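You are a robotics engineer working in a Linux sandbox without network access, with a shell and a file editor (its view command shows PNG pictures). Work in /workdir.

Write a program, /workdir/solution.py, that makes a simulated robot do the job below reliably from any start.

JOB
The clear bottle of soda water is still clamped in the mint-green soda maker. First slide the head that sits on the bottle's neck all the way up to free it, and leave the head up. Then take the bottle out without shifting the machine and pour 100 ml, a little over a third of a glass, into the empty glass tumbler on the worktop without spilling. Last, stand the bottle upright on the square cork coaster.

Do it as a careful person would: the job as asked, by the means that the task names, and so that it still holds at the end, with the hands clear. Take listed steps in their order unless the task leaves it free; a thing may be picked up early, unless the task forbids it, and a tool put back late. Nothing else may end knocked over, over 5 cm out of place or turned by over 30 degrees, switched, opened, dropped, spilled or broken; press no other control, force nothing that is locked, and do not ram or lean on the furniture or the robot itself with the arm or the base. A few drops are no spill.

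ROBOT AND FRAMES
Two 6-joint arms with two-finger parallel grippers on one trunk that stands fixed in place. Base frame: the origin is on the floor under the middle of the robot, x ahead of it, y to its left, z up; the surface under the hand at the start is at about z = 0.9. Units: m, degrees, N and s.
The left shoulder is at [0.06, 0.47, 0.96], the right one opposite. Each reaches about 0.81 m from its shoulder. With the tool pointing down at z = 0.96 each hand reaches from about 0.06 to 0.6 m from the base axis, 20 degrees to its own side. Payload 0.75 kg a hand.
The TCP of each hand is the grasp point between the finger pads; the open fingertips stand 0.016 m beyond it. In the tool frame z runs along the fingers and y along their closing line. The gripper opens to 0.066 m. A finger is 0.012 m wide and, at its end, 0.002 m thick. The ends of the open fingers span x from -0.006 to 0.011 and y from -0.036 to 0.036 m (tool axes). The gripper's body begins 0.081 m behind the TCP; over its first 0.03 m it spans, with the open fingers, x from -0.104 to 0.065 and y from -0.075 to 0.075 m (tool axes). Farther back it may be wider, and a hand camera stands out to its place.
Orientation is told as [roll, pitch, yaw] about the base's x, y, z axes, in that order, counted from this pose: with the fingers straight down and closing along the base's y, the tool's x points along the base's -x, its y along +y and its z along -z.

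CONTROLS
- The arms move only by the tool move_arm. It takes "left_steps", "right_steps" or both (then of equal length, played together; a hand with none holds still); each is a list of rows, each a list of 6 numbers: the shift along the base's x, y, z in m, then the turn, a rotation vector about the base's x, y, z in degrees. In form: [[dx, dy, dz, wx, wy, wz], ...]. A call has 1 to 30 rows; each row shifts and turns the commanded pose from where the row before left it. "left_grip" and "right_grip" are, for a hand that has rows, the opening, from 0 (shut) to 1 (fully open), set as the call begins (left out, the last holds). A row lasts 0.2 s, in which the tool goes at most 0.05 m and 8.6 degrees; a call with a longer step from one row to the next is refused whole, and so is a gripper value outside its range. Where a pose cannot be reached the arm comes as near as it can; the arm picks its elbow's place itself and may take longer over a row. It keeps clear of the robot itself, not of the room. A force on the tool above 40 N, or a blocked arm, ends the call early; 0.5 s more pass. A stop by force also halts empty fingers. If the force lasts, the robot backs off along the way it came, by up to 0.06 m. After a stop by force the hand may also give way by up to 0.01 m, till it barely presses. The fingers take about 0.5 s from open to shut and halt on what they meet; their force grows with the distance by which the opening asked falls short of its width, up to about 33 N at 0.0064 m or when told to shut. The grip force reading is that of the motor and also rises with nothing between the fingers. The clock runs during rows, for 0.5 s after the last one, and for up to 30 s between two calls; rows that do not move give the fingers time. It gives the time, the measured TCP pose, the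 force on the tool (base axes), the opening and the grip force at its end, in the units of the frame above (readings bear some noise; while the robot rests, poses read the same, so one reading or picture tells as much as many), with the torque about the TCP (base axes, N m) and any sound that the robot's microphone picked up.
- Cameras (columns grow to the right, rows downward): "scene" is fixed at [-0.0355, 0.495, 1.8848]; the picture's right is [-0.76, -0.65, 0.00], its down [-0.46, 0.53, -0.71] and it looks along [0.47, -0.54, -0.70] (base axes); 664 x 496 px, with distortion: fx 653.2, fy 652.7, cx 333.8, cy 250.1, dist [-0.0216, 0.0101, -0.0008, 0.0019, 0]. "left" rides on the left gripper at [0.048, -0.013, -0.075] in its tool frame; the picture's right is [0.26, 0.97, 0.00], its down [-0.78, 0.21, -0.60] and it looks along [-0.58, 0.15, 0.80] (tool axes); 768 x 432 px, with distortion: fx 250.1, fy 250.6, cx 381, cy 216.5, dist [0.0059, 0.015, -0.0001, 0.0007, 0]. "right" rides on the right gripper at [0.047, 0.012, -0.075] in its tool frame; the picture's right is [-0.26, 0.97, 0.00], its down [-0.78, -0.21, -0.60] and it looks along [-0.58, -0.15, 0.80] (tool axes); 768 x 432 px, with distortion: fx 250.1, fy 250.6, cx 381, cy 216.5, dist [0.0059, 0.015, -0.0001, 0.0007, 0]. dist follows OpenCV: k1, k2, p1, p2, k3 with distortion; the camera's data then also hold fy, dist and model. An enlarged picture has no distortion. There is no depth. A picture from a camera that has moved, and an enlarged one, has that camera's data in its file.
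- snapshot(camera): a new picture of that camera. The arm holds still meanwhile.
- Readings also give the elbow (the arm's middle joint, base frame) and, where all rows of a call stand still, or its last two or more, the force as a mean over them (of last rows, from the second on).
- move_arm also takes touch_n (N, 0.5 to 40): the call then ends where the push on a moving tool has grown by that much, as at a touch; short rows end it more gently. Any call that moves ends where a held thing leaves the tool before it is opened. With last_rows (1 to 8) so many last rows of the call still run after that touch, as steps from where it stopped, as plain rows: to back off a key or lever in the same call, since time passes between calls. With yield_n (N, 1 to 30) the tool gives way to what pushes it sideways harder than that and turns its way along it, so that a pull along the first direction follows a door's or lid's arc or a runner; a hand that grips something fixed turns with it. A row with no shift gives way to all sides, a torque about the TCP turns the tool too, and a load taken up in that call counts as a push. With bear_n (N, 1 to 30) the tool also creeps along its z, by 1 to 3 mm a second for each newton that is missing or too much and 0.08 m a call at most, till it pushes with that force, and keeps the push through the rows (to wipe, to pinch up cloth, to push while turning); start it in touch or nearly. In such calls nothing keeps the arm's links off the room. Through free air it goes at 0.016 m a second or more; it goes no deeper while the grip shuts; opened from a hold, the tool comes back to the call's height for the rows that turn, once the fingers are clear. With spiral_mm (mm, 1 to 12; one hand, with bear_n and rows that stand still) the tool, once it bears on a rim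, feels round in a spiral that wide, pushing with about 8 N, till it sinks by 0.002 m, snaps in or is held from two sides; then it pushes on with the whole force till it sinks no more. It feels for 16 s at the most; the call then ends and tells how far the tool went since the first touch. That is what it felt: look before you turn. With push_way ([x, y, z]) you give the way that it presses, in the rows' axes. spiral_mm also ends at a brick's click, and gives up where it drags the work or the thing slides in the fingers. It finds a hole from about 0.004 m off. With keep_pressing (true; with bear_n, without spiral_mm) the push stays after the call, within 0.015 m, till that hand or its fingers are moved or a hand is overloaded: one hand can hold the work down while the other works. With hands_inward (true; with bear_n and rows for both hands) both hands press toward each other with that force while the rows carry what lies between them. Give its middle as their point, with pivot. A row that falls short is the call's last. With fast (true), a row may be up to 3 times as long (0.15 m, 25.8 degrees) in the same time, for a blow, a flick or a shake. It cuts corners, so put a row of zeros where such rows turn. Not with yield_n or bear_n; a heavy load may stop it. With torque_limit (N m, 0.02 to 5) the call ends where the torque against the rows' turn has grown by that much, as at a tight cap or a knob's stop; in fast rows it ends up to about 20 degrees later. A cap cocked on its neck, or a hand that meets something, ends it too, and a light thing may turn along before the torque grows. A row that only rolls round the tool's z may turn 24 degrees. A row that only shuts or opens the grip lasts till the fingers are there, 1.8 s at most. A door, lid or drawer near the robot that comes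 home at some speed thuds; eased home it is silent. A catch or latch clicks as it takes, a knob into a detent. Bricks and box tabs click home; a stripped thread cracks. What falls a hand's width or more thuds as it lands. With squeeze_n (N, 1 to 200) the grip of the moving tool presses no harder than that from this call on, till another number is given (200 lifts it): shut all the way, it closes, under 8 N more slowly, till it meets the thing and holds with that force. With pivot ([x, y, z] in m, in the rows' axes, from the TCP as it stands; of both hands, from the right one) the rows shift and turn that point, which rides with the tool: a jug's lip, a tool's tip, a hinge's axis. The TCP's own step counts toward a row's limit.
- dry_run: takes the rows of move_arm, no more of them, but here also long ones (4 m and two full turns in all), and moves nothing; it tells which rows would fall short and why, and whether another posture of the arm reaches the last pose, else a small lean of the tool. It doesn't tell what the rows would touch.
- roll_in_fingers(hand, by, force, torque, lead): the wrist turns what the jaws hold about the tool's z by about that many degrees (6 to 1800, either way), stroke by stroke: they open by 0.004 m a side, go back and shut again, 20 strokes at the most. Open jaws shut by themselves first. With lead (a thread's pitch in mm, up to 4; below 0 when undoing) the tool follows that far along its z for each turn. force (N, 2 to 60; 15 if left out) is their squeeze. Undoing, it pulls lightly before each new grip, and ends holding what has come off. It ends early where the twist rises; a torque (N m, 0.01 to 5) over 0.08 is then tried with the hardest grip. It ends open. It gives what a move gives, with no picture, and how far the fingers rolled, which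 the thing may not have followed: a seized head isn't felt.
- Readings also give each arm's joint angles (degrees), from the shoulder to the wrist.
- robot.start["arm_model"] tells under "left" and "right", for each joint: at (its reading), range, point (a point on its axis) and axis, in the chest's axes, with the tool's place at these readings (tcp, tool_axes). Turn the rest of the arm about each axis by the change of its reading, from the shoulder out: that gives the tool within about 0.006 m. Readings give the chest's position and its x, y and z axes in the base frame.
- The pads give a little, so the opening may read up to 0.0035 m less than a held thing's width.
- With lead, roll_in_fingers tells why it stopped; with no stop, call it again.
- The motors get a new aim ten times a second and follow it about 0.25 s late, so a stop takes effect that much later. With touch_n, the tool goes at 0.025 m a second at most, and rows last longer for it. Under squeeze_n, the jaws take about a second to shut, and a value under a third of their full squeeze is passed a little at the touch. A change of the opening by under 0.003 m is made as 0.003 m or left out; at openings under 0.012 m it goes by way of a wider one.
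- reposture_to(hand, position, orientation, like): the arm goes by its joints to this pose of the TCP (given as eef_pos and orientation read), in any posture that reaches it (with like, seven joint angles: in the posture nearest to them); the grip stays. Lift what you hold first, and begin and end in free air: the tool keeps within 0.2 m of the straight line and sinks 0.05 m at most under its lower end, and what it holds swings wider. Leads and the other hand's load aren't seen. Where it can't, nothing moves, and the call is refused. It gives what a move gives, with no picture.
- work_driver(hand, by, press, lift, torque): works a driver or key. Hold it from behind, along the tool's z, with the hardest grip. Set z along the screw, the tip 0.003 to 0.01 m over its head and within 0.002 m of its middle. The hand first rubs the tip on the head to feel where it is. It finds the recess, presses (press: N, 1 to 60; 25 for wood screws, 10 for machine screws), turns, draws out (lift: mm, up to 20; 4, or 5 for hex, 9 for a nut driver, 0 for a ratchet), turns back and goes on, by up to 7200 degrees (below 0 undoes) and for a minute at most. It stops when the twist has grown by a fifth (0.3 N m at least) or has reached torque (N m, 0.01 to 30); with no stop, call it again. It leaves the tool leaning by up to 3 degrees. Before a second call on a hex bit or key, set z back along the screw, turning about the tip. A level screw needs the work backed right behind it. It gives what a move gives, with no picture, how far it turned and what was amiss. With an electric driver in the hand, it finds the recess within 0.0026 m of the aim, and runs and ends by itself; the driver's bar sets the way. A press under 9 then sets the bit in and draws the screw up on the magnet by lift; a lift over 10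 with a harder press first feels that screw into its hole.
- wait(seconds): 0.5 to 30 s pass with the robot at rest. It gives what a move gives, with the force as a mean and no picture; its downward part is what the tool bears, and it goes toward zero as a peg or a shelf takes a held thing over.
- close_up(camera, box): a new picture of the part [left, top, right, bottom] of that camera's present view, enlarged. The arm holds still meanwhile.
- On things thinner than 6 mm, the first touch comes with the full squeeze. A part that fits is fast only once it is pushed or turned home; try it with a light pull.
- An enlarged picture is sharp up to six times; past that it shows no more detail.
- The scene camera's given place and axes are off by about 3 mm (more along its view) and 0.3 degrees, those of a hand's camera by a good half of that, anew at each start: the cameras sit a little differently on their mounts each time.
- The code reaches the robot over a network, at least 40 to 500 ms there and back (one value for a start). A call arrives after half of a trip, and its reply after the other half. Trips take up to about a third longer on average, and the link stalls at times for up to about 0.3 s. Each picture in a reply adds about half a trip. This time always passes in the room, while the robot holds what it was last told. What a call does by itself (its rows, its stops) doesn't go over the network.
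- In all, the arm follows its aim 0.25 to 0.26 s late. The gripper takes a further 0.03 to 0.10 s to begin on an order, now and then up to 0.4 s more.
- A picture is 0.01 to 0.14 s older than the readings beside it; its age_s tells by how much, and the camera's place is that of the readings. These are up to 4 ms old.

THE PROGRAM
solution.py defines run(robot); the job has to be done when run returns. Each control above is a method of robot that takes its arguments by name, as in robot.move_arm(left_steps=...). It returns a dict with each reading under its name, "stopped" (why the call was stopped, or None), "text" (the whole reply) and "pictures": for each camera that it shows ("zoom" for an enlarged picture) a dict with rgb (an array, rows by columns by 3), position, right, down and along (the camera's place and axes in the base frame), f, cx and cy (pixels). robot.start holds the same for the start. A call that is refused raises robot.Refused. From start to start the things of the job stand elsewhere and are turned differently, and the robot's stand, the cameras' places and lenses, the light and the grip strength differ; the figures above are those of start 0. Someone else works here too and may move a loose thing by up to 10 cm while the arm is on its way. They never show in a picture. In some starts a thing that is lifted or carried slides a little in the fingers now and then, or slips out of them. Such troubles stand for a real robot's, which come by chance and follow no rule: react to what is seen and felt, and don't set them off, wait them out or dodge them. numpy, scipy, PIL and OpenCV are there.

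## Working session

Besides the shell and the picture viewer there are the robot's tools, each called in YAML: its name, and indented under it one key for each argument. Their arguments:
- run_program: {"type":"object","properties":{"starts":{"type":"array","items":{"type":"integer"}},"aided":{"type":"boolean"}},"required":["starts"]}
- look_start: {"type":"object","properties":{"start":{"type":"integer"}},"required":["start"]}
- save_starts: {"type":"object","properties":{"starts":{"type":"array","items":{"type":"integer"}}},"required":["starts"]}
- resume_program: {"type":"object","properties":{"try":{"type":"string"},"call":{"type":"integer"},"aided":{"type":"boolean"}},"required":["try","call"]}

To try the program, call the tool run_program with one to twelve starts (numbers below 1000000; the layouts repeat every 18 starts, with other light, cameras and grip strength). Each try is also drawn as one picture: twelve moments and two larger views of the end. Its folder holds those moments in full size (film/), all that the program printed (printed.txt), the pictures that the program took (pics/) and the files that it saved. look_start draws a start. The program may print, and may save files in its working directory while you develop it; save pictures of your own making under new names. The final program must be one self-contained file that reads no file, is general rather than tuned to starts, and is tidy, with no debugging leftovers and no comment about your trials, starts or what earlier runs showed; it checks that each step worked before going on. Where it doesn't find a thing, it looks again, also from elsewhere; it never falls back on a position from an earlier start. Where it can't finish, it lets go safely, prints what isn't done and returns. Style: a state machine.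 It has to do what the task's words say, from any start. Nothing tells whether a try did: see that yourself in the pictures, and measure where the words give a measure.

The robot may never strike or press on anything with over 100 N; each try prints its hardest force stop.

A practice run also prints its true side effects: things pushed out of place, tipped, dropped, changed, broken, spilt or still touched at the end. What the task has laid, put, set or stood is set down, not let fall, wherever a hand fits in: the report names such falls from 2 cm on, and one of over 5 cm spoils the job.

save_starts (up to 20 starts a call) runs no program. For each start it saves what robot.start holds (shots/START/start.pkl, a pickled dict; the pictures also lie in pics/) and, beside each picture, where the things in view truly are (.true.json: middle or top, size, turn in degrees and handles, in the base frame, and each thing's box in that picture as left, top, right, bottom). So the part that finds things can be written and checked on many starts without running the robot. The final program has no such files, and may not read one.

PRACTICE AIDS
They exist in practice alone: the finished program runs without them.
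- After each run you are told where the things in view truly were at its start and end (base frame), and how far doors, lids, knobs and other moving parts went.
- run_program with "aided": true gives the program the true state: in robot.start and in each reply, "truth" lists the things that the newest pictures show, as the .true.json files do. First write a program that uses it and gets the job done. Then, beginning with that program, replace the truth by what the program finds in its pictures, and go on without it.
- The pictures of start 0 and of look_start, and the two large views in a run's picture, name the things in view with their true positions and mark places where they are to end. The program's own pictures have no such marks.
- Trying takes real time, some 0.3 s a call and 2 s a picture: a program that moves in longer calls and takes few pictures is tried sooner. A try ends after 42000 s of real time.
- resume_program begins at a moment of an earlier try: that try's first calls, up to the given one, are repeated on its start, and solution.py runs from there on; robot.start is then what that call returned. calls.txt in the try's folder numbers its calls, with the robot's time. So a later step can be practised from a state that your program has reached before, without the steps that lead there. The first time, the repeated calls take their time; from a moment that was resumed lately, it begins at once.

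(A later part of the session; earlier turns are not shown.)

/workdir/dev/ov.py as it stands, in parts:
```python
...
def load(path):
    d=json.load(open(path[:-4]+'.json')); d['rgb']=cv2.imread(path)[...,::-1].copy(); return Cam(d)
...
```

```bash
cd /workdir; cat dev/job.py dev/e4.py; ls runs/020_start1/pics | sed -n '60,90p'
```

```text
class Job:
    def __init__(self, robot):
        self.robot = robot
        self.left, self.right = Arm(robot, 'left'), Arm(robot, 'right')
        self.scene = Cam(robot.start['pictures']['scene'])
        self.worktop = self.machine = self.tumbler = self.coaster = self.bottle = None
        self.holder = self.hold = None
        self.views = []
        self.mouths = []

    # Looking

    def look(self):
        self.scene = Cam(self.robot.snapshot(camera='scene')['pictures']['scene'])
        return self.scene

    def zoom(self, point, half):
        """An enlarged scene picture that reaches so far above and below this point."""
        return Cam(self.robot.close_up(camera='scene', box=box_around(self.scene, point, half))['pictures']['zoom'])

    def head_lift(self, expected):
        """How far the head stands above its lowest place, or None if that cannot be seen."""
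        cam = self.zoom(self.machine.at([0, -0.05, 0.27]), 0.12)
        fits = [fit_machine([cam], Machine(*self.machine.pose[:3], lift), free=(0, 1, 2, 3)) for lift in expected]
        machine, agreeing = max(fits, key=lambda fit: fit[1][2])
        note('head_lift', machine.pose, agreeing)
        return machine.lift if agreeing[2] >= 12 and agreeing[1] >= 20 else None

    # Planning

    def clearance(self, pose, hold=None):
        """How far the hand, and the bottle in it, are from the tumbler and the machine."""
        points = pose[0] + HAND_POINTS @ pose[1].T
        if hold is not None:
            points = np.vstack([points, hold.points(pose)])
        return min(cylinder_distance(points, self.tumbler, TUMBLER[-1, 1], TUMBLER[-1, 0]), machine_distance(points, self.machine))

    def travel(self, arm, goal, hold=None, start=None, margin=0.02):
        """Joint angles along the lowest way to this pose that keeps clear, or None."""
        q = arm.q if start is None else start
        begin = arm.pose(q)
        margin = min(margin, self.clearance(begin, hold) - 0.003, self.clearance(goal, hold) - 0.003)
        for height, back in itertools.product((0, 0.245, 0.305), (0, 0.03, 0.06)):
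            over = [(np.r_[p[0] - back, p[1], max(p[2], TABLE_Z + height)], R) for p, R in (begin, goal)]
            path = arm.path((over if height or back else []) + [goal], seed=q)
            if path is not None and all(self.clearance(arm.pose(q1), hold) >= margin for q1 in path):
                return path
        return None

    def move(self, arm, goal, within=None):
        path = self.travel(arm, goal, self.hold if arm is self.holder else None)
        if path is None:
            raise Halt(f'the {arm.side} hand finds no clear way')
        arm.follow(path)
        if within is not None:
            arm.settle(path[-1], within)

    def neck_pose(self, arm, foot):
        """The pose and clearance in which this arm best holds the neck of a bottle that stands there."""
        options = []
        for swing in range(20, 61, 10):
            R = tool_axes(arm.bearing(foot) + arm.sign * swing, 0, 180)
            pose = foot + GRIP_HEIGHT * UP - GRIP_SHORT * R[:, 2], R
            q = arm.solve(*pose, level_posture(arm, foot, swing))
            if q is not None and q[2] > 35:
                options.append((min(self.clearance(pose), 0.04) - abs(swing - 30) * 1e-4 - max(60 - q[2], 0) * 6e-4, pose))
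        return max(options, key=lambda option: option[0]) if options else (-1, None)

    def parking_place(self):
        """A bare spot of the worktop that both hands reach."""
        options = []
        for local in itertools.product((-0.145, -0.125), np.arange(-0.5, -0.03, 0.02), (0,)):
            foot = self.machine.at(local)
            room = min(np.linalg.norm((foot - self.tumbler)[:2]) - 0.072, np.linalg.norm((foot - self.coaster)[:2]) - 0.09)
            if room > 0.02 and self.worktop.bare(foot, 0.05):
                room = min(room, 0.04, self.neck_pose(self.left, foot)[0], self.neck_pose(self.right, foot)[0])
                options.append((room - 0.02 * abs(foot[1] - 0.02), room, foot))
        _, room, foot = max(options, key=lambda option: option[0], default=(0, 0, None))
        if room < 0.012:
            raise Halt('there is no free place to hand the bottle over')
        return foot

    # Handling the bottle

    def see_mouth(self, arm):
        """Where the bottle's mouth is in this hand's tool frame, or None."""
        cam = arm.close_up_of(arm.pose()[0] + arm.pose()[1] @ [0.014, 0, 0], 0.025)
        mouth, score = find_mouth(cam, arm.pose())
        note('mouth', (mouth * 1000).round(1), round(score, 2), arm.gap)
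        self.mouths.append((vars(cam), arm.pose(), arm.gap, arm.reply.get('truth')))
        return mouth if score > 0.25 else None

    def take_hold(self, arm, foot):
        arm.grip(0.0, 6)
        if not 0.027 < arm.gap < 0.038:
            raise Halt("the fingers did not shut on the bottle's neck")
        pose = arm.pose()
        self.holder, self.hold = arm, Hold(pose, foot)
        self.hold.gap, self.hold.mouth = arm.gap, self.see_mouth(arm)
        arm.load, arm.load_place = 3.2, self.hold.points((np.zeros(3), np.eye(3)), 0.05 * UP)

    def slide(self):
        """How far the bottle has slid down in the fingers; the hold is brought up to date."""
        arm, hold = self.holder, self.hold
        if arm.gap < 0.02:
            raise Halt('the bottle has slipped out of the fingers')
        mouth = self.see_mouth(arm)
        if mouth is not None and hold.mouth is not None:
            slid = hold.mouth[0] - mouth[0]
        else:
            slid = 4 * (hold.gap - arm.gap)
        hold.foot = hold.foot - (slid - hold.slid) * hold.axes[:, 2]
        hold.slid = slid
        note('slide', slid, 4 * (hold.gap - arm.gap))
        return slid

    def let_go(self, foot, R):
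        """Lower the bottle till it stands there, and open the fingers."""
        arm = self.holder
        arm.go(self.hold.pose(foot, R), step=0.005, free=False)
        log(arm, 'touch', *self.hold.pose(foot, R))
        arm.bear(arm.solve(*self.hold.pose(foot, R)), 0, arm.way, 4)
        log(arm, 'rest', *self.hold.pose(foot, R))
        self.bottle = np.r_[self.hold.points(arm.pose(), np.zeros(3))[:2], foot[2]]
        arm.grip(1.0, 5)
        self.holder = self.hold = None
        arm.load_place = np.zeros(3)
        log(arm, 'open')

    def set_down(self, foot, R):
        arm = self.holder
        self.move(arm, self.hold.pose(foot + 0.018 * UP, R), within=0.002)
        self.slide()
        self.let_go(foot, R)
        p, R = arm.pose()
        arm.go((p + 0.06 * UP - 0.02 * R[:, 2], R), step=0.015)
        log(arm, 'off')

    # States

    def survey(self):
        left, right = self.left, self.right
        first = self.scene
        left.assume([0.28, 0.17, 1.18], tool_axes(-25, 30, 180), [70, -19, 110, -52, 53, -115])
        self.look()
        self.machine = find_machine([self.scene, first]) or find_machine([self.scene]) or find_machine([first])
        if self.machine is None:
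            raise Halt('the soda maker is not in view')
        right.assume([0.33, -0.26, 1.18], tool_axes(60, 28, 180), [17, -32, 117, 49, 53, 122])
        self.views = [self.scene, first] + [self.zoom(self.machine.at([-0.08, y, 0]), 0.16) for y in (-0.15, -0.42)]
        self.worktop = Worktop(self.views)
        self.views += [left.look(self.worktop), right.look(self.worktop)]
        left.assume([0.30, 0.05, 1.16], tool_axes(-30, 20, 230), [77, -4, 101, -69, 47, -160])
        self.views.append(left.look(self.worktop))
        left.assume(self.machine.at([-0.17, 0.03, 0.2]), tool_axes(-15, 3, 180), [55, -20, 140, -120, 45, -50])
        self.views.append(left.look(self.worktop))
        right.assume([0.33, -0.14, 1.2], tool_axes(25, 30, 90), [60, -15, 105, -40, 50, 130])
        self.views.append(right.look(self.worktop))
        self.machine, _ = fit_machine(self.views, self.machine)
        note('machine', self.machine.pose, left.errors[:6], right.errors[:6], len(left.sightings), len(right.sightings))
        self.find_things()
        return 'RAISE_HEAD'

    def steadying_posture(self):
        """The right arm's posture with its fingertips on the column's top, beside the gas button."""
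        tip = self.machine.at([-0.0295, -0.139, 0.335])
        for dip in range(20, -12, -2):
            R = tool_axes(self.right.bearing(tip), dip, 166)
            q = self.right.solve(tip - 0.016 * R[:, 2], R, np.array([50, 40, 50, 0, 30, 160.0]))
            if q is not None and q[2] > 19:
                return q
        raise Halt('the right hand cannot reach the machine to steady it')

    def raise_head(self):
        left, right = self.left, self.right
        p, R = right.pose(self.steadying_posture())
        near = right.solve(p - 0.09 * R[:, 2] + 0.02 * UP, R, self.steadying_posture())
        right.glide(near, step=0.04, spin=8)
        self.machine, _ = fit_machine(self.views + [right.look(self.worktop)], self.machine)
        on = self.steadying_posture()
        above = on - [0, 1.8, 0, 0, 0, 0]
        right.glide(above, grip=0.0)
        right.settle(above, 0.004)
        log(right, 'Rabove', *right.pose(above))
        right.glide(on, step=0.005, free=False)
        log(right, 'Ron', *right.pose(on))
        right.bear(on, -8, [0, 1, 0, 0, 0, 0], 10)
        log(right, 'Rpress', *right.pose(on))
        self.push_head_up()
        right.bear(on, 0, [0, -1, 0, 0, 0, 0], 8)
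        right.glide(above, step=0.005, free=False)
        right.glide(near)
        log(right, 'Rback')
        lift = self.head_lift([HEAD_TRAVEL])
        return 'TAKE_OUT'

    def push_head_up(self):
        """Lift the head from beneath with one finger, by turning the wrist."""
        left, machine = self.left, self.machine
        R = tool_axes(machine.pose[2] - 12, -2, 270)
        ahead = R[:, 2]
        p = machine.at([-0.012, -0.055, 0.248 + machine.lift])
        left.go((p - 0.08 * ahead, R), within=0.002)
        left.go((p, R), step=0.01, within=0.0015)
        left.go((p + 0.005 * UP, R), step=0.005, free=False)
        wrist, seed = p + 0.005 * UP - 0.2 * ahead, left.q

        def finger(q=None):
            tcp, axes = left.pose(q)
            tip = min((tcp + 0.016 * axes[:, 2] + side * 0.033 * axes[:, 1] for side in (1, -1)), key=lambda end: end[2])
            return tip - machine.at([0, 0, HEAD[0][2]])

        def posture(rise):
            axes = turn(np.cross(ahead, UP), np.degrees(rise / 0.218)) @ R
            return left.solve(wrist + 0.2 * axes[:, 2], axes, seed)
        way = np.sign(posture(0.05) - posture(0)) * [0, 0, 0, 1, 1, 1]
        left.bear(posture(0), 13, way)
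        offset = np.clip(finger()[2] - machine.lift, -0.004, 0.001)
        log(left, 'preload %s' % (finger() * 1000).round(1))
        rise, trail = 0.0, []
        for count in range(16):
            rest = HEAD_TRAVEL + offset - finger()[2]
            trail.append((rise, rest))
            stalled = rest < 0.008 and any(rise - before > 0.0035 and was - rest < 0.001 for before, was in trail)
            if rest < 0.0002 or stalled or rise > 0.08:
                break
            step = np.clip(rest - 0.004 if rest > 0.008 else 0.7 * rest, 0.0013, 0.006 if count < 2 else 0.014)
            left.send([left.aim_for(posture(rise + step * t)) for t in eased(step / 0.003)])
            rise += step
            log(left, 'rise %.1f finger %s' % (rise * 1000, (finger() * 1000).round(1)))
        top = left.q
        left.bear(top, 0, -way, 6)
        log(left, 'unloaded %s' % (finger() * 1000).round(1))
        p, R = left.pose(top)
        left.go((p - 0.007 * UP, R), step=0.005, free=False)
        log(left, 'down %s' % (finger() * 1000).round(1))
        left.go((p - 0.007 * UP - 0.09 * R[:, 2], R), step=0.015)
        log(left, 'back')

    def take_out(self):
        left, right = self.left, self.right
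        rest = right.solve(np.array([0.33, -0.33, 1.19]), tool_axes(0, 30, 180), np.array([45, 0, 110, 110, -60, 90.0]))
        right.glide(np.r_[(right.q[:3] + rest[:3]) / 2, 0, -15, right.q[5]], step=0.04, spin=7)
        right.glide(rest, step=0.04, spin=7, grip=1.0)
        log(right, 'rest')
        right.look(self.worktop)
        self.machine = Machine(*self.machine.pose[:3], HEAD_TRAVEL)
        neck = self.machine.at([0, 0, SEAT_HEIGHT + GRIP_HEIGHT])
        R = tool_axes(max(self.machine.pose[2] - 15, left.bearing(neck) + 20), 0, 180)
        ahead = R[:, 2]
        left.go((neck - 0.11 * ahead, R), within=0.002)
        self.machine, agreeing = fit_machine([left.look(self.worktop), self.zoom(neck, 0.17)], self.machine)
        note('machine', self.machine.pose, agreeing)
        foot = self.machine.at([0, 0, SEAT_HEIGHT])
        neck = foot + GRIP_HEIGHT * UP
        for _ in range(4):
            left.go((neck, R), step=0.01, within=0.001)
            log(left, 'at neck', neck, R)
            self.take_hold(left, foot)
            log(left, 'shut', neck, R)
            p = left.pose()[0] + 0.022 * UP
            left.go((p, R), step=0.005)
            log(left, 'lift', p, R)
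            if self.slide() < 0.003:
                break
            self.let_go(foot, R)
        left.go((p - 0.135 * ahead, R), step=0.0125)
        log(left, 'out')
        return 'PARK'

    def park(self):
        left = self.left
        self.find_things()
        foot = self.parking_place()
        note('park', foot, self.tumbler, self.coaster)
        self.set_down(foot, self.neck_pose(left, foot)[1][1])
        left.go((np.array([0.30, 0.25, 1.17]), tool_axes(-20, 25, 180)), step=0.03)
        return 'PICK_UP'

    def pick_up(self):
        right = self.right
        self.find_things()
        _, (p, R) = self.neck_pose(right, self.bottle)
        self.move(right, (p + 0.05 * UP - 0.05 * R[:, 2], R), within=0.003)
        self.views += [right.look(self.worktop), self.left.look(self.worktop), self.look(), self.zoom(self.bottle + 0.09 * UP, 0.14)]
        right.go((p - 0.03 * R[:, 2] + 0.003 * UP, R), step=0.015)
        foot = self.bottle
        for _ in range(4):
            right.go((p, R), step=0.01, within=0.0015)
            log(right, 'at neck', p, R)
            self.take_hold(right, foot)
            log(right, 'shut', p, R)
            right.go((right.pose()[0] + 0.02 * UP, R), step=0.007)
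            log(right, 'lift')
            if self.slide() < 0.003:
                break
            self.let_go(foot, R)
        return 'POUR'

    def pouring_pose(self, azimuth, tilt):
        """The tool pose with the bottle tilted so far to the left, its lip coming down over the tumbler."""
        tilts = (0, 30, 55, 70, 78)
        before = np.interp(tilt, tilts, (0.09, 0.06, 0.018, 0.008, 0.008))
        above = np.interp(tilt, tilts, (0.11, 0.09, 0.06, 0.034, 0.023))
        toward = heading(azimuth + 90)
        axes = turn(heading(azimuth), -tilt)
        R = axes @ tool_axes(azimuth, 0, 180)
        lip = self.tumbler + (TUMBLER[-1, 0] + above) * UP - before * toward
        mouth = lip - 0.016 * axes @ toward
        return self.hold.pose(mouth, R, BOTTLE[-1, 0] * UP)

    def pouring_azimuth(self):
        right = self.right
        for swing in range(65, 24, -5):
            azimuth = max(right.bearing(self.tumbler) - swing, -10)
            poses = [self.pouring_pose(azimuth, tilt) for tilt in (0, 30, 55, 70, 78, 100)]
            way = self.travel(right, poses[0], self.hold)
            path = way and right.path(poses[1:], seed=way[-1])
            note('az', azimuth, path and [self.clearance(right.pose(q), self.hold).round(3) for q in path], path and path[-1])
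            if path and min(q[4] for q in path) > -92 and min(self.clearance(right.pose(q), self.hold) for q in path) > 0.008:
                return azimuth
        raise Halt('the right hand cannot bring the bottle over the tumbler')

    def watch_tumbler(self, height=0.17, reach=0.26, azimuths=(-35, -25, -45, -15, -5)):
        """Put the left hand where its camera sees the tumbler from the side."""
        left = self.left
        for azimuth in azimuths:
            R = tool_axes(azimuth, np.degrees(np.arctan2(height - 0.03, reach)) - 17, 180)
            goal = self.tumbler + height * UP - reach * heading(azimuth) - R @ [0.048, -0.013, -0.075], R
            path = self.travel(left, goal)
            note('watch', azimuth, path and path[-1])
            if path is not None and path[-1][4] > 15:
                left.follow(path)
                return
        raise Halt('the left hand cannot get a view of the tumbler')

    def stand(self):
        right = self.right
        self.find_things()
        foot = np.r_[self.coaster[:2], TABLE_Z + COASTER_HEIGHT]
        self.set_down(foot, self.neck_pose(right, foot)[1][1])
        p, R = right.pose()
        right.go((p + 0.04 * UP - 0.06 * R[:, 2], R))
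        return 'DONE'


def level_posture(arm, point, swing):
    """A rough posture for a level hand at this point, turned outward from the arm's own bearing."""
    azimuth = arm.bearing(point) - arm.sign * swing / 2
    return np.array([-azimuth, 0, 110, -120, 50, -50.0]) if arm.sign > 0 else np.array([azimuth, 0, 110, 115, -60, 60.0])
class Dev(Job):
    def find_things(self):
        T={t['name']:t for t in self.robot.snapshot(camera='scene')['truth']}
        if not hasattr(self,'off'):
            b=T['soda bottle']['centre']; self.off=np.r_[self.machine.origin[:2]-b[:2],0]
        self.tumbler=np.r_[T['tumbler']['centre'][:2],TABLE_Z]+self.off
        self.coaster=np.r_[T['cork coaster']['centre'][:2],TABLE_Z]+self.off
        note('things',self.tumbler,self.coaster,np.array(T['soda bottle']['centre'])+self.off,self.bottle,self.off)
    def shot(self,tag):
        c=self.left.close_up_of(self.tumbler+0.07*UP,0.085)
        self.D.append((tag,self.right.reply['time_s'],vars(c),None,None,self.right.pose())); return c
    def weigh(self,back):
        L=self.left; R=tool_axes(-20,80,180); w=self.tumbler+0.088*UP+0.0318*np.cross(UP,heading(-20))
        s=self.machine.at([-0.07,0.18,0.018+0.088])+0.0318*np.cross(UP,heading(-20))
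        R=tool_axes(-20,80,0)
        L.assume(w+0.07*UP,R,[-40,0,100,0,90,0]); log(L,'over'); L.go((w+0.04*UP,R),within=0.002,left_grip=0.45); L.go((w,R),step=0.01,within=0.002); L.grip(0,6); log(L,'pinch'); L.load=3
        via=np.array([0.33,0.36,w[2]+0.045])
        L.go((w+0.045*UP,R),(via,R),(s+0.027*UP,R)); L.go((s,R),step=0.005,free=False); L.bear(L.solve(s,R),0,L.way); L.grip(0.45,5); p=L.pose()[0]
        L.go((p+0.04*UP,R),step=0.01); log(L,'released'); self.robot.wait(seconds=2)
        self.zoom(self.machine.at([-0.11,0.145,0.018]),0.05); L.look(self.worktop); L.close_up_of(self.machine.at([-0.115,0.145,0.018]),0.04)
        if back:
            L.go((p,R),step=0.01,within=0.002); L.grip(0,6); L.load=3
            L.go((s+0.027*UP,R),(via,R),(w+0.045*UP,R)); L.go((w,R),step=0.005,free=False); L.bear(L.solve(w,R),0,L.way); L.grip(0.45,5)
            L.go((w+0.08*UP,R),step=0.01); L.grip(1.0)
            L.assume(self.machine.at([-0.17, 0.03, 0.25]), tool_axes(-15, 3, 180), [55, -20, 140, -120, 45, -50])
    def survey(self):
        Job.survey(self); self.weigh(True); return 'RAISE_HEAD'
    def stand(self):
        Job.stand(self); self.left.go((np.array([0.25, 0.3, 1.17]), tool_axes(-20, 25, 180))); self.weigh(False); return 'DONE'
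    def pour(self):
        R=self.right; self.D=[]
        az=self.pouring_azimuth()
        self.move(R,self.pouring_pose(az,0))
        self.slide(); self.watch_tumbler(); self.lc=self.left.look(self.worktop)
        F,q=fit_tumbler(self.shot(0),self.tumbler); note('tumbler',F-self.tumbler,q)
        R.go(*[self.pouring_pose(az,t) for t in (30,55,70,78)],spin=4); log(R,'78',*self.pouring_pose(az,78))
        empty=surface_scores(self.shot(78),F); tilt=78; got=0
        for i in range(20):
            step=2 if got==0 else np.clip((100-got)/17*0.75,0.25,2.5)
            tilt+=step
            R.go(self.pouring_pose(az,tilt),spin=1,step=0.005); R.take(self.robot.wait(seconds=1.5 if got==0 else 4))
            lv=find_level(surface_scores(self.shot(tilt),F),empty,got-5,got+25*step+15)
            if lv is not None: got=volume(lv)
            log(R,'%.2f level %s got %.1f'%(tilt,lv,got),*self.pouring_pose(az,tilt))
            if got>96 or tilt>97: break
        R.go(*[self.pouring_pose(az,t) for t in (78,70,55,30,0)],spin=4); log(R,'back')
        lv=find_level(surface_scores(self.shot(100),F),empty,0,300); note('final',lv,volume(lv)); self.slide()
        pickle.dump((self.D,self.tumbler,self.coaster,self.off,[vars(c) for c in self.views],vars(self.lc),vars(self.hold)),open('D.pkl','wb'))
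        return 'STAND'
RESUME=None
def run(robot):
    job,state=restore(RESUME,robot) if RESUME else (Dev(Counted(robot)),'SURVEY')
    while state!='DONE':
        keep(job,state); state=getattr(job,state.lower())()
    keep(job,state)
127_zoom.png
130_zoom.json
130_zoom.png
132_zoom.json
132_zoom.png
134_left.json
134_left.png
135_zoom.json
135_zoom.png
138_zoom.json
138_zoom.png
141_zoom.json
141_zoom.png
144_zoom.json
144_zoom.png
148_zoom.json
148_zoom.png
151_zoom.json
151_zoom.png
154_zoom.json
154_zoom.png
158_zoom.json
158_zoom.png
161_zoom.json
161_zoom.png
164_zoom.json
164_zoom.png
167_zoom.json
167_zoom.png
168_zoom.json
168_zoom.png
```

```bash
cd /workdir; ls runs/020_start1/pics/*.png | tr '\n' ' ' | sed 's#runs/020_start1/pics/##g'; cat dev/mont.py; python dev/mont.py pics/a.png 3 1 runs/020_start1/pics/035_*.png runs/020_start1/pics/036_*.png runs/020_start1/pics/037_*.png runs/020_start1/pics/195_*.png runs/020_start1/pics/196_*.png runs/020_start1/pics/197_*.png; cat runs/020_start1/log.txt | cut -c1-220
```

```text
000_left.png 000_right.png 000_scene.png 004_scene.png 007_zoom.png 008_zoom.png 009_left.png 010_right.png 013_left.png 015_left.png 018_right.png 019_scene.png 036_zoom.png 037_left.png 038_zoom.png 055_right.png 084_zoom.png 088_right.png 091_left.png 092_zoom.png 097_zoom.png 099_zoom.png 102_scene.png 105_zoom.png 113_scene.png 116_right.png 117_left.png 118_scene.png 119_zoom.png 127_zoom.png 130_zoom.png 132_zoom.png 134_left.png 135_zoom.png 138_zoom.png 141_zoom.png 144_zoom.png 148_zoom.png 151_zoom.png 154_zoom.png 158_zoom.png 161_zoom.png 164_zoom.png 167_zoom.png 168_zoom.png 169_scene.png 171_zoom.png 196_zoom.png 197_left.png 198_zoom.png import sys,glob
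from PIL import Image
out,cols,scale=sys.argv[1],int(sys.argv[2]),float(sys.argv[3])
fs=[f for a in sys.argv[4:] for f in sorted(glob.glob(a))]
ims=[Image.open(f).convert('RGB') for f in fs]
ims=[i.resize((int(i.width*scale),int(i.height*scale)),Image.LANCZOS) for i in ims]
w,h=max(i.width for i in ims),max(i.height for i in ims)
W=Image.new('RGB',(w*cols,h*((len(ims)+cols-1)//cols)))
for j,i in enumerate(ims): W.paste(i,(w*(j%cols),h*(j//cols)))
W.save(out); print(len(fs),W.size)
4 (2304, 996)
== SURVEY call 0
machine [ 0.5096  0.2696 -0.054   0.    ] [-0.526  -0.1319  0.4919  1.4529 -1.3588  0.718 ] [-0.2455  0.2007  0.1301  1.2257 -1.525  -0.7891] 3 2
things [0.3416 0.1246 0.9   ] [ 0.4526 -0.2264  0.9   ] [0.5096 0.2696 1.01  ] None [-0.0014  0.0046  0.    ]
over: t=39.4 p=[0.3539 0.152  1.0567] q=[50. 10. 78. -6. 85. 28.] gap=0.0661 F=[-12.  13.  -9.] head=0.055 [0.511, 0.25, 1.139] B=[0.511, 0.265, 1.01] tilt=0
pinch: t=45.6 p=[0.3529 0.1548 0.988 ] q=[50. 10. 91. -7. 71. 30.] gap=0.0042 F=[-2.  2.  4.] head=0.055 [0.511, 0.25, 1.139] B=[0.511, 0.265, 1.01] tilt=0
released: t=59.3 p=[0.4497 0.4796 1.0438] q=[ -2.   1.  92.   2.  79. -24.] gap=0.0296 F=[ -0.  -1. -10.] head=0.055 [0.511, 0.25, 1.139] B=[0.511, 0.265, 1.01] tilt=0
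== RAISE_HEAD call 40
Rabove: t=99.5 p=[0.4663 0.1094 1.2602] err=[ 0.8 -1.   0.6] rot=[ 0.8 -0.  -0.1] q=[ 55.  40.  25.  -1.  32. 167.] gap=0.0 F=[ 6.  9. 10.] head=0.055 [0.511, 0.25, 1.139] B=[0.511, 0.265, 1.01] tilt=0
Ron: t=101.7 p=[0.4687 0.118  1.2391] err=[-2.   0.2  1.9] rot=[ 0.1 -0.4  0.1] q=[ 55.  42.  24.  -1.  33. 167.] gap=0.0 F=[-14. -22.  -9.] head=0.055 [0.511, 0.25, 1.139] B=[0.511, 0.265, 1.01] tilt=0
Rpress: t=104.3 p=[0.47   0.118  1.2376] err=[-0.7  0.2  0.3] rot=[ 0.5 -0.4  0. ] q=[ 55.  42.  25.  -1.  32. 167.] gap=0.0 F=[10. 16. 26.] head=0.055 [0.511, 0.25, 1.139] B=[0.511, 0.265, 1.01] tilt=0
preload [  4.  -56.4  -3.3]: t=117.1 p=[0.4971 0.2168 1.1513] q=[  42.   -2.  114. -128.   39. -138.] gap=0.0661 F=[  2.  -2. -14.] head=0.0548 [0.511, 0.25, 1.139] B=[0.511, 0.265, 1.01] tilt=0
rise 6.0 finger [  4.2 -57.1   1.9]: t=118.8 p=[0.4965 0.2165 1.156 ] q=[  42.   -2.  114. -129.   40. -137.] gap=0.0661 F=[ -2.   4. -16.] head=0.0501 [0.512, 0.25, 1.144] B=[0.512, 0.265, 1.011] tilt=0
rise 12.0 finger [  4.7 -56.6   6.1]: t=120.7 p=[0.4964 0.2171 1.1599] q=[  42.   -2.  114. -130.   41. -136.] gap=0.0661 F=[ -4.   2. -19.] head=0.046 [0.512, 0.25, 1.148] B=[0.512, 0.265, 1.011] tilt=0
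rise 26.0 finger [  5.3 -57.2  20.9]: t=122.9 p=[0.4949 0.2169 1.1734] q=[  42.   -2.  114. -135.   44. -133.] gap=0.0661 F=[ -2.   3. -18.] head=0.0317 [0.513, 0.25, 1.163] B=[0.513, 0.265, 1.011] tilt=0
rise 40.0 finger [  4.8 -56.9  34.8]: t=125.1 p=[0.4926 0.2175 1.1859] q=[  42.   -2.  114. -138.   46. -131.] gap=0.0661 F=[  1.  -1. -16.] head=0.0183 [0.513, 0.25, 1.176] B=[0.513, 0.265, 1.011] tilt=0
rise 53.0 finger [  3.8 -57.1  47.3]: t=127.4 p=[0.4899 0.2177 1.1971] q=[  42.   -2.  114. -141.   49. -128.] gap=0.0661 F=[ -1.  -0. -16.] head=0.0059 [0.512, 0.25, 1.188] B=[0.512, 0.266, 1.011] tilt=0
rise 56.0 finger [  3.2 -56.6  50.2]: t=128.4 p=[0.489  0.2182 1.1997] q=[  42.   -2.  114. -141.   50. -128.] gap=0.0661 F=[ -2.   4. -18.] head=0.0031 [0.511, 0.25, 1.191] B=[0.511, 0.266, 1.011] tilt=0
rise 57.3 finger [  3.3 -56.7  51.9]: t=129.2 p=[0.4889 0.2183 1.2012] q=[  42.   -2.  114. -142.   50. -128.] gap=0.0661 F=[ -2.   0. -16.] head=0.0013 [0.511, 0.25, 1.193] B=[0.511, 0.266, 1.011] tilt=0
unloaded [  3.3 -55.6  51.3]: t=131.0 p=[0.4889 0.2192 1.2006] q=[  42.   -2.  114. -142.   50. -128.] gap=0.0661 F=[ 7. -6.  2.] head=0.001 [0.511, 0.252, 1.193] B=[0.51, 0.266, 1.011] tilt=0
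down [  1.7 -54.7  46. ]: t=132.0 p=[0.4873 0.2203 1.1953] q=[  42.   -1.  115. -142.   51. -127.] gap=0.0661 F=[ 1. -1.  7.] head=0.001 [0.511, 0.252, 1.193] B=[0.51, 0.267, 1.01] tilt=0
back: t=134.4 p=[0.4022 0.2362 1.1705] q=[  52.  -12.  132. -137.   62. -130.] gap=0.0661 F=[11. -9. -1.] head=0.0011 [0.511, 0.252, 1.193] B=[0.51, 0.267, 1.01] tilt=0
Rback: t=141.6 p=[0.4186 0.0445 1.2687] q=[ 55.  15.  63.  -2.  21. 167.] gap=0.0 F=[14. 19. 13.] head=0.0011 [0.511, 0.252, 1.193] B=[0.51, 0.267, 1.01] tilt=0
head_lift [0.5077 0.2724 0.8719 0.0569] [14 72 32]
== TAKE_OUT call 65
rest: t=149.3 p=[ 0.3309 -0.327   1.1919] q=[ 54. -35. 115. 128. -63.  62.] gap=0.0657 F=[6. 7. 7.] head=0.0011 [0.511, 0.252, 1.193] B=[0.51, 0.267, 1.01] tilt=0
machine [0.5086 0.2708 0.6192 0.055 ] [108 136  31]
at neck: t=161.5 p=[0.5084 0.271  1.0856] err=[-0.2  0.2  0.1] rot=[ 0.1 -0.  -0.1] q=[  37.    2.  122. -134.   48.  -38.] gap=0.0661 F=[-12.   7.   0.] head=0.0011 [0.511, 0.252, 1.193] B=[0.51, 0.267, 1.01] tilt=0
mouth [17.4  1.5  8.2] 0.44 0.0353
shut: t=163.5 p=[0.5087 0.2701 1.086 ] err=[ 0.2 -0.7  0.5] rot=[ 0.2 -0.2 -0.3] q=[  37.    2.  122. -134.   48.  -38.] gap=0.0353 F=[-11.   6.   0.] head=0.0011 [0.511, 0.252, 1.193] B=[0.511, 0.266, 1.011] tilt=0
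lift: t=166.3 p=[0.5092 0.2698 1.11  ] err=[ 0.4 -0.3  2. ] rot=[-0.  -0.5 -0.3] q=[  37.    0.  120. -131.   45.  -42.] gap=0.0353 F=[ -0.  -1. -15.] head=0.0011 [0.511, 0.252, 1.193] B=[0.512, 0.265, 1.035] tilt=0
mouth [19.4  0.5  2.2] 0.49 0.0353
slide -0.002079310344827584 0.0
out: t=170.4 p=[0.3726 0.2813 1.1077] q=[  57.  -19.  140. -113.   60.  -54.] gap=0.0353 F=[ 12. -11.  -5.] head=0.0011 [0.511, 0.252, 1.193] B=[0.374, 0.278, 1.031] tilt=0
== PARK call 79
things [0.3386 0.1316 0.9   ] [ 0.4526 -0.2264  0.9   ] [0.3726 0.2826 1.031 ] None [-0.0014  0.0046  0.    ]
park [ 0.387  -0.0506  0.9   ] [0.3386 0.1316 0.9   ] [ 0.4526 -0.2264  0.9   ]
mouth [19.   0.4  2.7] 0.44 0.0353
slide -0.0015862068965517215 0.0
touch: t=181.7 p=[ 0.3867 -0.0518  1.0706] err=[-0.9 -0.9  2.2] rot=[-0.2 -0.3 -0.3] q=[  71.   27.   88. -118.   50.  -54.] gap=0.0353 F=[ 1. -3.  6.] head=0.0011 [0.511, 0.252, 1.193] B=[0.387, -0.056, 0.995] tilt=0
rest: t=183.1 p=[ 0.3863 -0.0517  1.0706] err=[-1.3 -0.8  2.2] rot=[-0.2 -0.5 -0.2] q=[  71.   27.   88. -118.   50.  -54.] gap=0.0353 F=[0. 1. 7.] head=0.0011 [0.511, 0.252, 1.193] B=[0.387, -0.056, 0.995] tilt=0
open: t=185.7 p=[ 0.3864 -0.0515  1.0708] q=[  71.   27.   88. -118.   50.  -54.] gap=0.0661 F=[ 1. -3.  1.] head=0.0011 [0.511, 0.252, 1.193] B=[0.387, -0.056, 0.994] tilt=0
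off: t=187.9 p=[ 0.3708 -0.0409  1.1325] q=[  72.   20.   88. -111.   49.  -65.] gap=0.0661 F=[ 1. -3. -7.] head=0.0011 [0.511, 0.252, 1.193] B=[0.387, -0.056, 0.994] tilt=0
== PICK_UP call 88
things [0.3386 0.1316 0.9   ] [ 0.4526 -0.2264  0.9   ] [ 0.3856 -0.0514  0.994 ] [ 0.3873 -0.0521  0.9   ] [-0.0014  0.0046  0.    ]
at neck: t=206.0 p=[ 0.3844 -0.0543  1.0704] err=[ 1.8 -0.4  0.9] rot=[ 0.3  0.2 -0.3] q=[ 68.  12. 112.  60. -54. 135.] gap=0.0657 F=[ -0.  -2. -10.] head=0.0011 [0.511, 0.252, 1.193] B=[0.387, -0.056, 0.994] tilt=0
mouth [16.6  1.7  3.3] 0.25 0.0338
shut: t=208.2 p=[ 0.3834 -0.0532  1.0711] err=[0.8 0.7 1.6] rot=[ 0.1  0.1 -0.2] q=[ 68.  12. 112.  61. -54. 134.] gap=0.0338 F=[-0. -3. -2.] head=0.0011 [0.511, 0.252, 1.193] B=[0.387, -0.056, 0.995] tilt=1
lift: t=210.7 p=[ 0.3841 -0.0538  1.091 ] q=[ 68.  10. 110.  63. -52. 130.] gap=0.0338 F=[ -2.  -1. -15.] head=0.0011 [0.511, 0.252, 1.193] B=[0.388, -0.056, 1.016] tilt=2
mouth [17.7  2.3  2.3] 0.28 0.0338
slide -0.0011737068965517253 0.0
== POUR call 105
az -0.295655450784551 [np.float64(0.036), np.float64(0.038), np.float64(0.041), np.float64(0.043), np.float64(0.045), np.float64(0.046), np.float64(0.046), np.float64(0.046), np.float64(0.042), np.float64(0.04), np.float
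mouth [15.5 -0.2  4.9] 0.27 0.0338
slide 0.0010931034482758624 0.0
watch -35 [109.4293 -26.0644 159.9607 -94.5109  72.0668 -47.5431]
tumbler [ 0.0015 -0.0009  0.0013] 0.6221833245556276
78: t=224.3 p=[0.3333 0.1018 1.0336] err=[-1.1 -2.  -1.2] rot=[0.9 0.3 0.1] q=[ 83.  54.  46.  88. -81.  24.] gap=0.0334 F=[ -2. -32.  -3.] head=0.0011 [0.511, 0.252, 1.193] B=[0.337, 0.02, 1.016] tilt=75
80.00 level None got 0.0: t=228.3 p=[0.3336 0.1038 1.0331] err=[-0.9 -0.5 -2.5] rot=[0.6 0.2 0.1] q=[ 83.  55.  45.  88. -81.  21.] gap=0.0334 F=[ -4. -30.  -3.] head=0.0011 [0.511, 0.252, 1.193] B=[0.337, 0.021, 1.018] 
82.00 level None got 0.0: t=232.3 p=[0.3329 0.1062 1.0341] err=[-1.6  1.5 -2.1] rot=[0.5 0.1 0.2] q=[ 83.  55.  44.  88. -81.  18.] gap=0.0334 F=[ -3. -29.  -3.] head=0.0011 [0.511, 0.252, 1.193] B=[0.337, 0.023, 1.022] 
84.00 level None got 0.0: t=236.3 p=[0.3339 0.1051 1.0508] err=[-0.6 -0.1 14. ] rot=[ 1.1 -0.1 -0.1] q=[ 83.  55.  42.  88. -81.  15.] gap=0.0334 F=[ -0.  -3. -11.] head=0.0011 [0.511, 0.252, 1.193] B=[0.337, 0.022, 1.04
86.00 level None got 0.0: t=240.7 p=[0.3339 0.1081 1.034 ] err=[-0.6  2.4 -3.5] rot=[-0.6 -0.4  0.8] q=[ 83.  56.  44.  87. -80.  14.] gap=0.0334 F=[0. 4. 4.] head=0.0011 [0.511, 0.252, 1.193] B=[0.339, 0.024, 1.029] til
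88.00 level 0.011500000000000002 got 5.2: t=243.9 p=[0.335  0.1064 1.0338] err=[ 0.5  0.1 -4.3] rot=[-0.2  0.4  0.1] q=[ 82.  56.  43.  88. -81.  11.] gap=0.0334 F=[ -3. -27.  -3.] head=0.0011 [0.511, 0.252, 1.193] B=[0.
90.50 level 0.034750000000000024 got 56.5: t=250.6 p=[0.3352 0.1061 1.0366] err=[ 0.7 -0.8 -2.2] rot=[-0.2  0.2 -0.4] q=[ 82.  56.  42.  88. -81.   8.] gap=0.0334 F=[ -2. -22.  -2.] head=0.0011 [0.511, 0.252, 1.193] B=[0
92.42 level 0.03825000000000003 got 64.6: t=256.3 p=[0.3337 0.1053 1.0524] err=[-0.8 -2.1 13. ] rot=[1.3 0.1 0.3] q=[ 83.  54.  42.  88. -81.   6.] gap=0.0334 F=[ 4. 32. -5.] head=0.0011 [0.511, 0.252, 1.193] B=[0.337, 0
93.98 level 0.060000000000000046 got 118.0: t=262.9 p=[0.3342 0.1078 1.0419] err=[-0.3 -0.1  2. ] rot=[-0.3  0.1  0.1] q=[ 83.  56.  41.  88. -81.   4.] gap=0.0334 F=[ -3. -22.  -2.] head=0.0011 [0.511, 0.252, 1.193] B=[
back: t=269.0 p=[0.3348 0.0276 1.0931] q=[ 81.  33.  73.  86. -80. 108.] gap=0.0334 F=[ 4. 25. -4.] head=0.0011 [0.511, 0.252, 1.193] B=[0.339, 0.024, 1.016] tilt=2
final 0.059750000000000046 117.3899338298941
mouth [16.9  2.1  1. ] 0.27 0.0334
slide -0.0003056034482758624 0.0015999999999999903
== STAND call 139
things [0.3386 0.1326 0.9   ] [ 0.4526 -0.2264  0.9   ] [0.3376 0.0276 1.016 ] [ 0.3873 -0.0521  0.9   ] [-0.0014  0.0046  0.    ]
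mouth [16.5 -0.4  3.7] 0.37 0.0334
slide 0.00011250000000000149 0.0015999999999999903
touch: t=276.6 p=[ 0.4505 -0.2246  1.0765] err=[2.2 1.1 0.4] rot=[-0.7 -0.8 -0.1] q=[ 51.   2. 126.  61. -58. 136.] gap=0.0334 F=[2. 6. 8.] head=0.0011 [0.511, 0.252, 1.193] B=[0.455, -0.23, 1.0] tilt=1
rest: t=278.0 p=[ 0.4505 -0.2252  1.0764] err=[2.2 0.6 0.2] rot=[-0.7 -1.  -0. ] q=[ 51.   2. 126.  60. -58. 136.] gap=0.0334 F=[4. 1. 8.] head=0.0011 [0.511, 0.252, 1.193] B=[0.455, -0.23, 1.0] tilt=1
open: t=280.7 p=[ 0.45   -0.2252  1.0766] q=[ 51.   2. 126.  60. -58. 136.] gap=0.0661 F=[-2. -2. -0.] head=0.0011 [0.511, 0.252, 1.193] B=[0.456, -0.229, 0.999] tilt=0
off: t=282.9 p=[ 0.4315 -0.2215  1.1433] q=[ 54.  -6. 121.  69. -56. 121.] gap=0.0661 F=[  0.  -1. -10.] head=0.0011 [0.511, 0.252, 1.193] B=[0.456, -0.229, 0.999] tilt=0
over: t=296.1 p=[0.352  0.1634 1.0633] q=[49.  7. 82. -6. 83. 28.] gap=0.0661 F=[-10.  11.  -8.] head=0.0011 [0.511, 0.252, 1.193] B=[0.456, -0.229, 0.999] tilt=0
pinch: t=305.3 p=[0.3481 0.1587 0.9893] q=[50.  9. 93. -6. 70. 30.] gap=0.0027 F=[-9. 10. -0.] head=0.0011 [0.511, 0.252, 1.193] B=[0.456, -0.229, 0.999] tilt=0
released: t=318.7 p=[0.4502 0.4787 1.0445] q=[ -2.   1.  93.   2.  78. -24.] gap=0.03 F=[ -0.   1. -10.] head=0.0011 [0.511, 0.252, 1.193] B=[0.456, -0.229, 0.999] tilt=0
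== DONE call 166
```

View /workdir/pics/a.png

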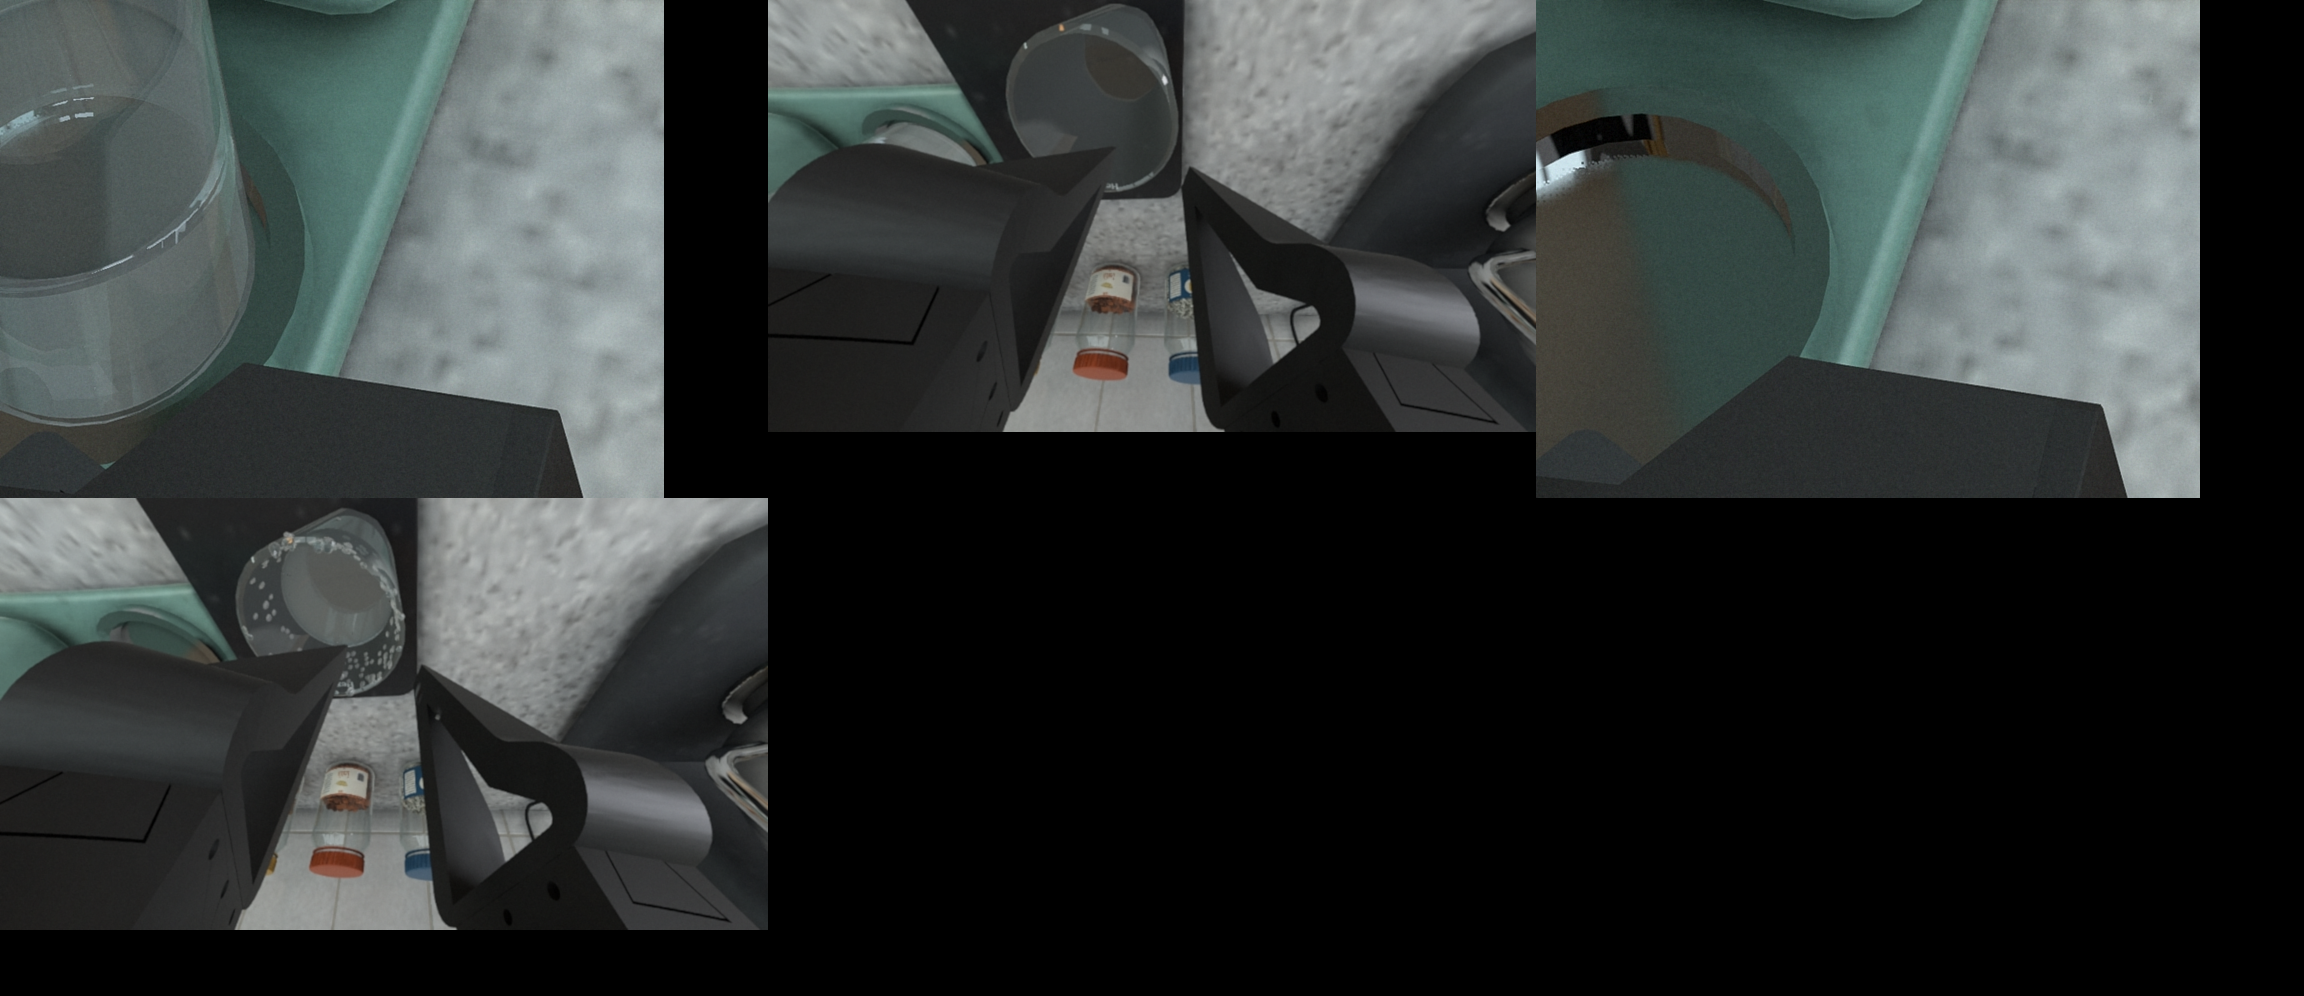

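```bash
cd /workdir; ls runs/020_start1 runs/020_start1/film; tail -20 runs/020_start1/calls.txt | cut -c1-160; ls start0/pics; python - <<'E'
import json
d=json.load(open('shots/1/pics/000_scene.true.json'))
for t in (d if isinstance(d,list) else d.get('things',d)): print(t)
E
```

```text
runs/020_start1:
D.pkl
calls.txt
film
film.png
log.txt
pics
printed.txt
solution.py
state_DONE.pkl
state_PARK.pkl
state_PICK_UP.pkl
state_POUR.pkl
state_RAISE_HEAD.pkl
state_STAND.pkl
state_SURVEY.pkl
state_TAKE_OUT.pkl

runs/020_start1/film:
00_0s.png
01_20s.png
02_38s.png
03_62s.png
04_84s.png
05_115s.png
06_139s.png
07_171s.png
08_191s.png
09_236s.png
10_270s.png
11_322s.png
147 285.0 s move_arm
148 288.1 s move_arm
149 294.8 s move_arm
150 296.1 s move_arm
151 297.1 s move_arm
152 299.3 s move_arm
153 300.3 s move_arm
154 301.3 s move_arm
155 302.3 s move_arm
156 303.3 s move_arm
157 305.3 s move_arm
158 310.7 s move_arm
159 313.1 s move_arm
160 314.7 s move_arm
161 316.5 s move_arm
162 318.7 s move_arm
163 321.3 s wait
164 321.4 s close_up
165 321.5 s snapshot
166 321.8 s close_up
000_left.json
000_left.png
000_right.json
000_right.png
000_scene.json
000_scene.png
{'name': 'soda maker head', 'centre': [0.511, 0.25, 1.139], 'handles': [[0.511, 0.335, 1.14]], 'moves': 'slides', 'axis': [0.0, 0.0, -1.0], 'now': 0.055, 'shut_open': [0.0, 0.055], 'box': [138, 310, 236, 422]}
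{'name': 'soda bottle', 'centre': [0.511, 0.265, 1.01], 'size': [0.076, 0.073, 0.189], 'yaw': 90.0, 'tilt': 0, 'foot_top_z': [0.916, 1.105], 'box': [172, 388, 239, 472]}
{'name': 'tumbler', 'centre': [0.343, 0.12, 0.95], 'size': [0.068, 0.068, 0.1], 'yaw': -27.0, 'tilt': 0, 'foot_top_z': [0.9, 1.0], 'box': [327, 350, 374, 421]}
{'name': 'cork coaster', 'centre': [0.454, -0.231, 0.902], 'size': [0.09, 0.09, 0.005], 'yaw': -60.0, 'tilt': 0, 'foot_top_z': [0.9, 0.905], 'box': [307, 229, 363, 267]}
{'name': 'kitchen scale tare button', 'centre': [0.374, 0.355, 0.919], 'handles': [[0.374, 0.355, 0.921]], 'moves': 'slides', 'axis': [0.0, 0.0, -1.0], 'now': -0.0, 'shut_open': [0.0, 0.002]}
{'name': 'kitchen scale', 'centre': [0.46, 0.41, 0.909], 'size': [0.17, 0.22, 0.018], 'yaw': -90.0, 'tilt': 0, 'foot_top_z': [0.9, 0.918], 'box': [152, 492, 171, 503]}
{'name': 'sandwich press switch', 'centre': [0.529, -0.66, 0.928], 'handles': [[0.527, -0.66, 0.921]], 'moves': 'turns', 'axis': [0.0, -1.0, 0.0], 'pivot': [0.531, -0.66, 0.928], 'now': -7.0, 'shut_open': [-7.0, 7.0], 'box': [344, 114, 349, 125]}
{'name': 'sandwich press plate', 'centre': [0.643, -0.55, 0.993], 'handles': [[0.483, -0.55, 0.985]], 'moves': 'turns', 'axis': [0.0, 1.0, 0.0], 'pivot': [0.784, -0.55, 0.971], 'now': -0.0, 'shut_open': [0.0, 100.0], 'box': [215, 70, 369, 161]}
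{'name': 'soda gas button', 'centre': [0.511, 0.15, 1.234], 'handles': [[0.511, 0.15, 1.237]], 'moves': 'slides', 'axis': [0.0, 0.0, -1.0], 'now': -0.0, 'shut_open': [0.0, 0.003], 'box': [200, 234, 229, 257]}
{'name': 'soda maker', 'centre': [0.511, 0.215, 1.065], 'size': [0.12, 0.22, 0.33], 'yaw': -180.0, 'tilt': 0, 'foot_top_z': [0.9, 1.23], 'box': [158, 226, 285, 494]}
{'name': 'sandwich press', 'centre': [0.666, -0.55, 0.934], 'size': [0.3, 0.263, 0.067], 'yaw': -90.0, 'tilt': 0, 'foot_top_z': [0.9, 0.967], 'box': [213, 104, 347, 185]}
{'name': 'stand mixer beater', 'centre': [0.55, 0.8, 1.031], 'moves': 'turns', 'axis': [0.0, 0.0, 1.0], 'pivot': [0.55, 0.8, 1.088], 'now': 0.0, 'shut_open': [0.0, 180.0]}
{'name': 'mixer bowl', 'centre': [0.55, 0.782, 1.016], 'size': [0.237, 0.2, 0.15], 'yaw': -90.0, 'tilt': 0, 'foot_top_z': [0.94, 1.091], 'handles': [[0.55, 0.67, 1.04]]}
```

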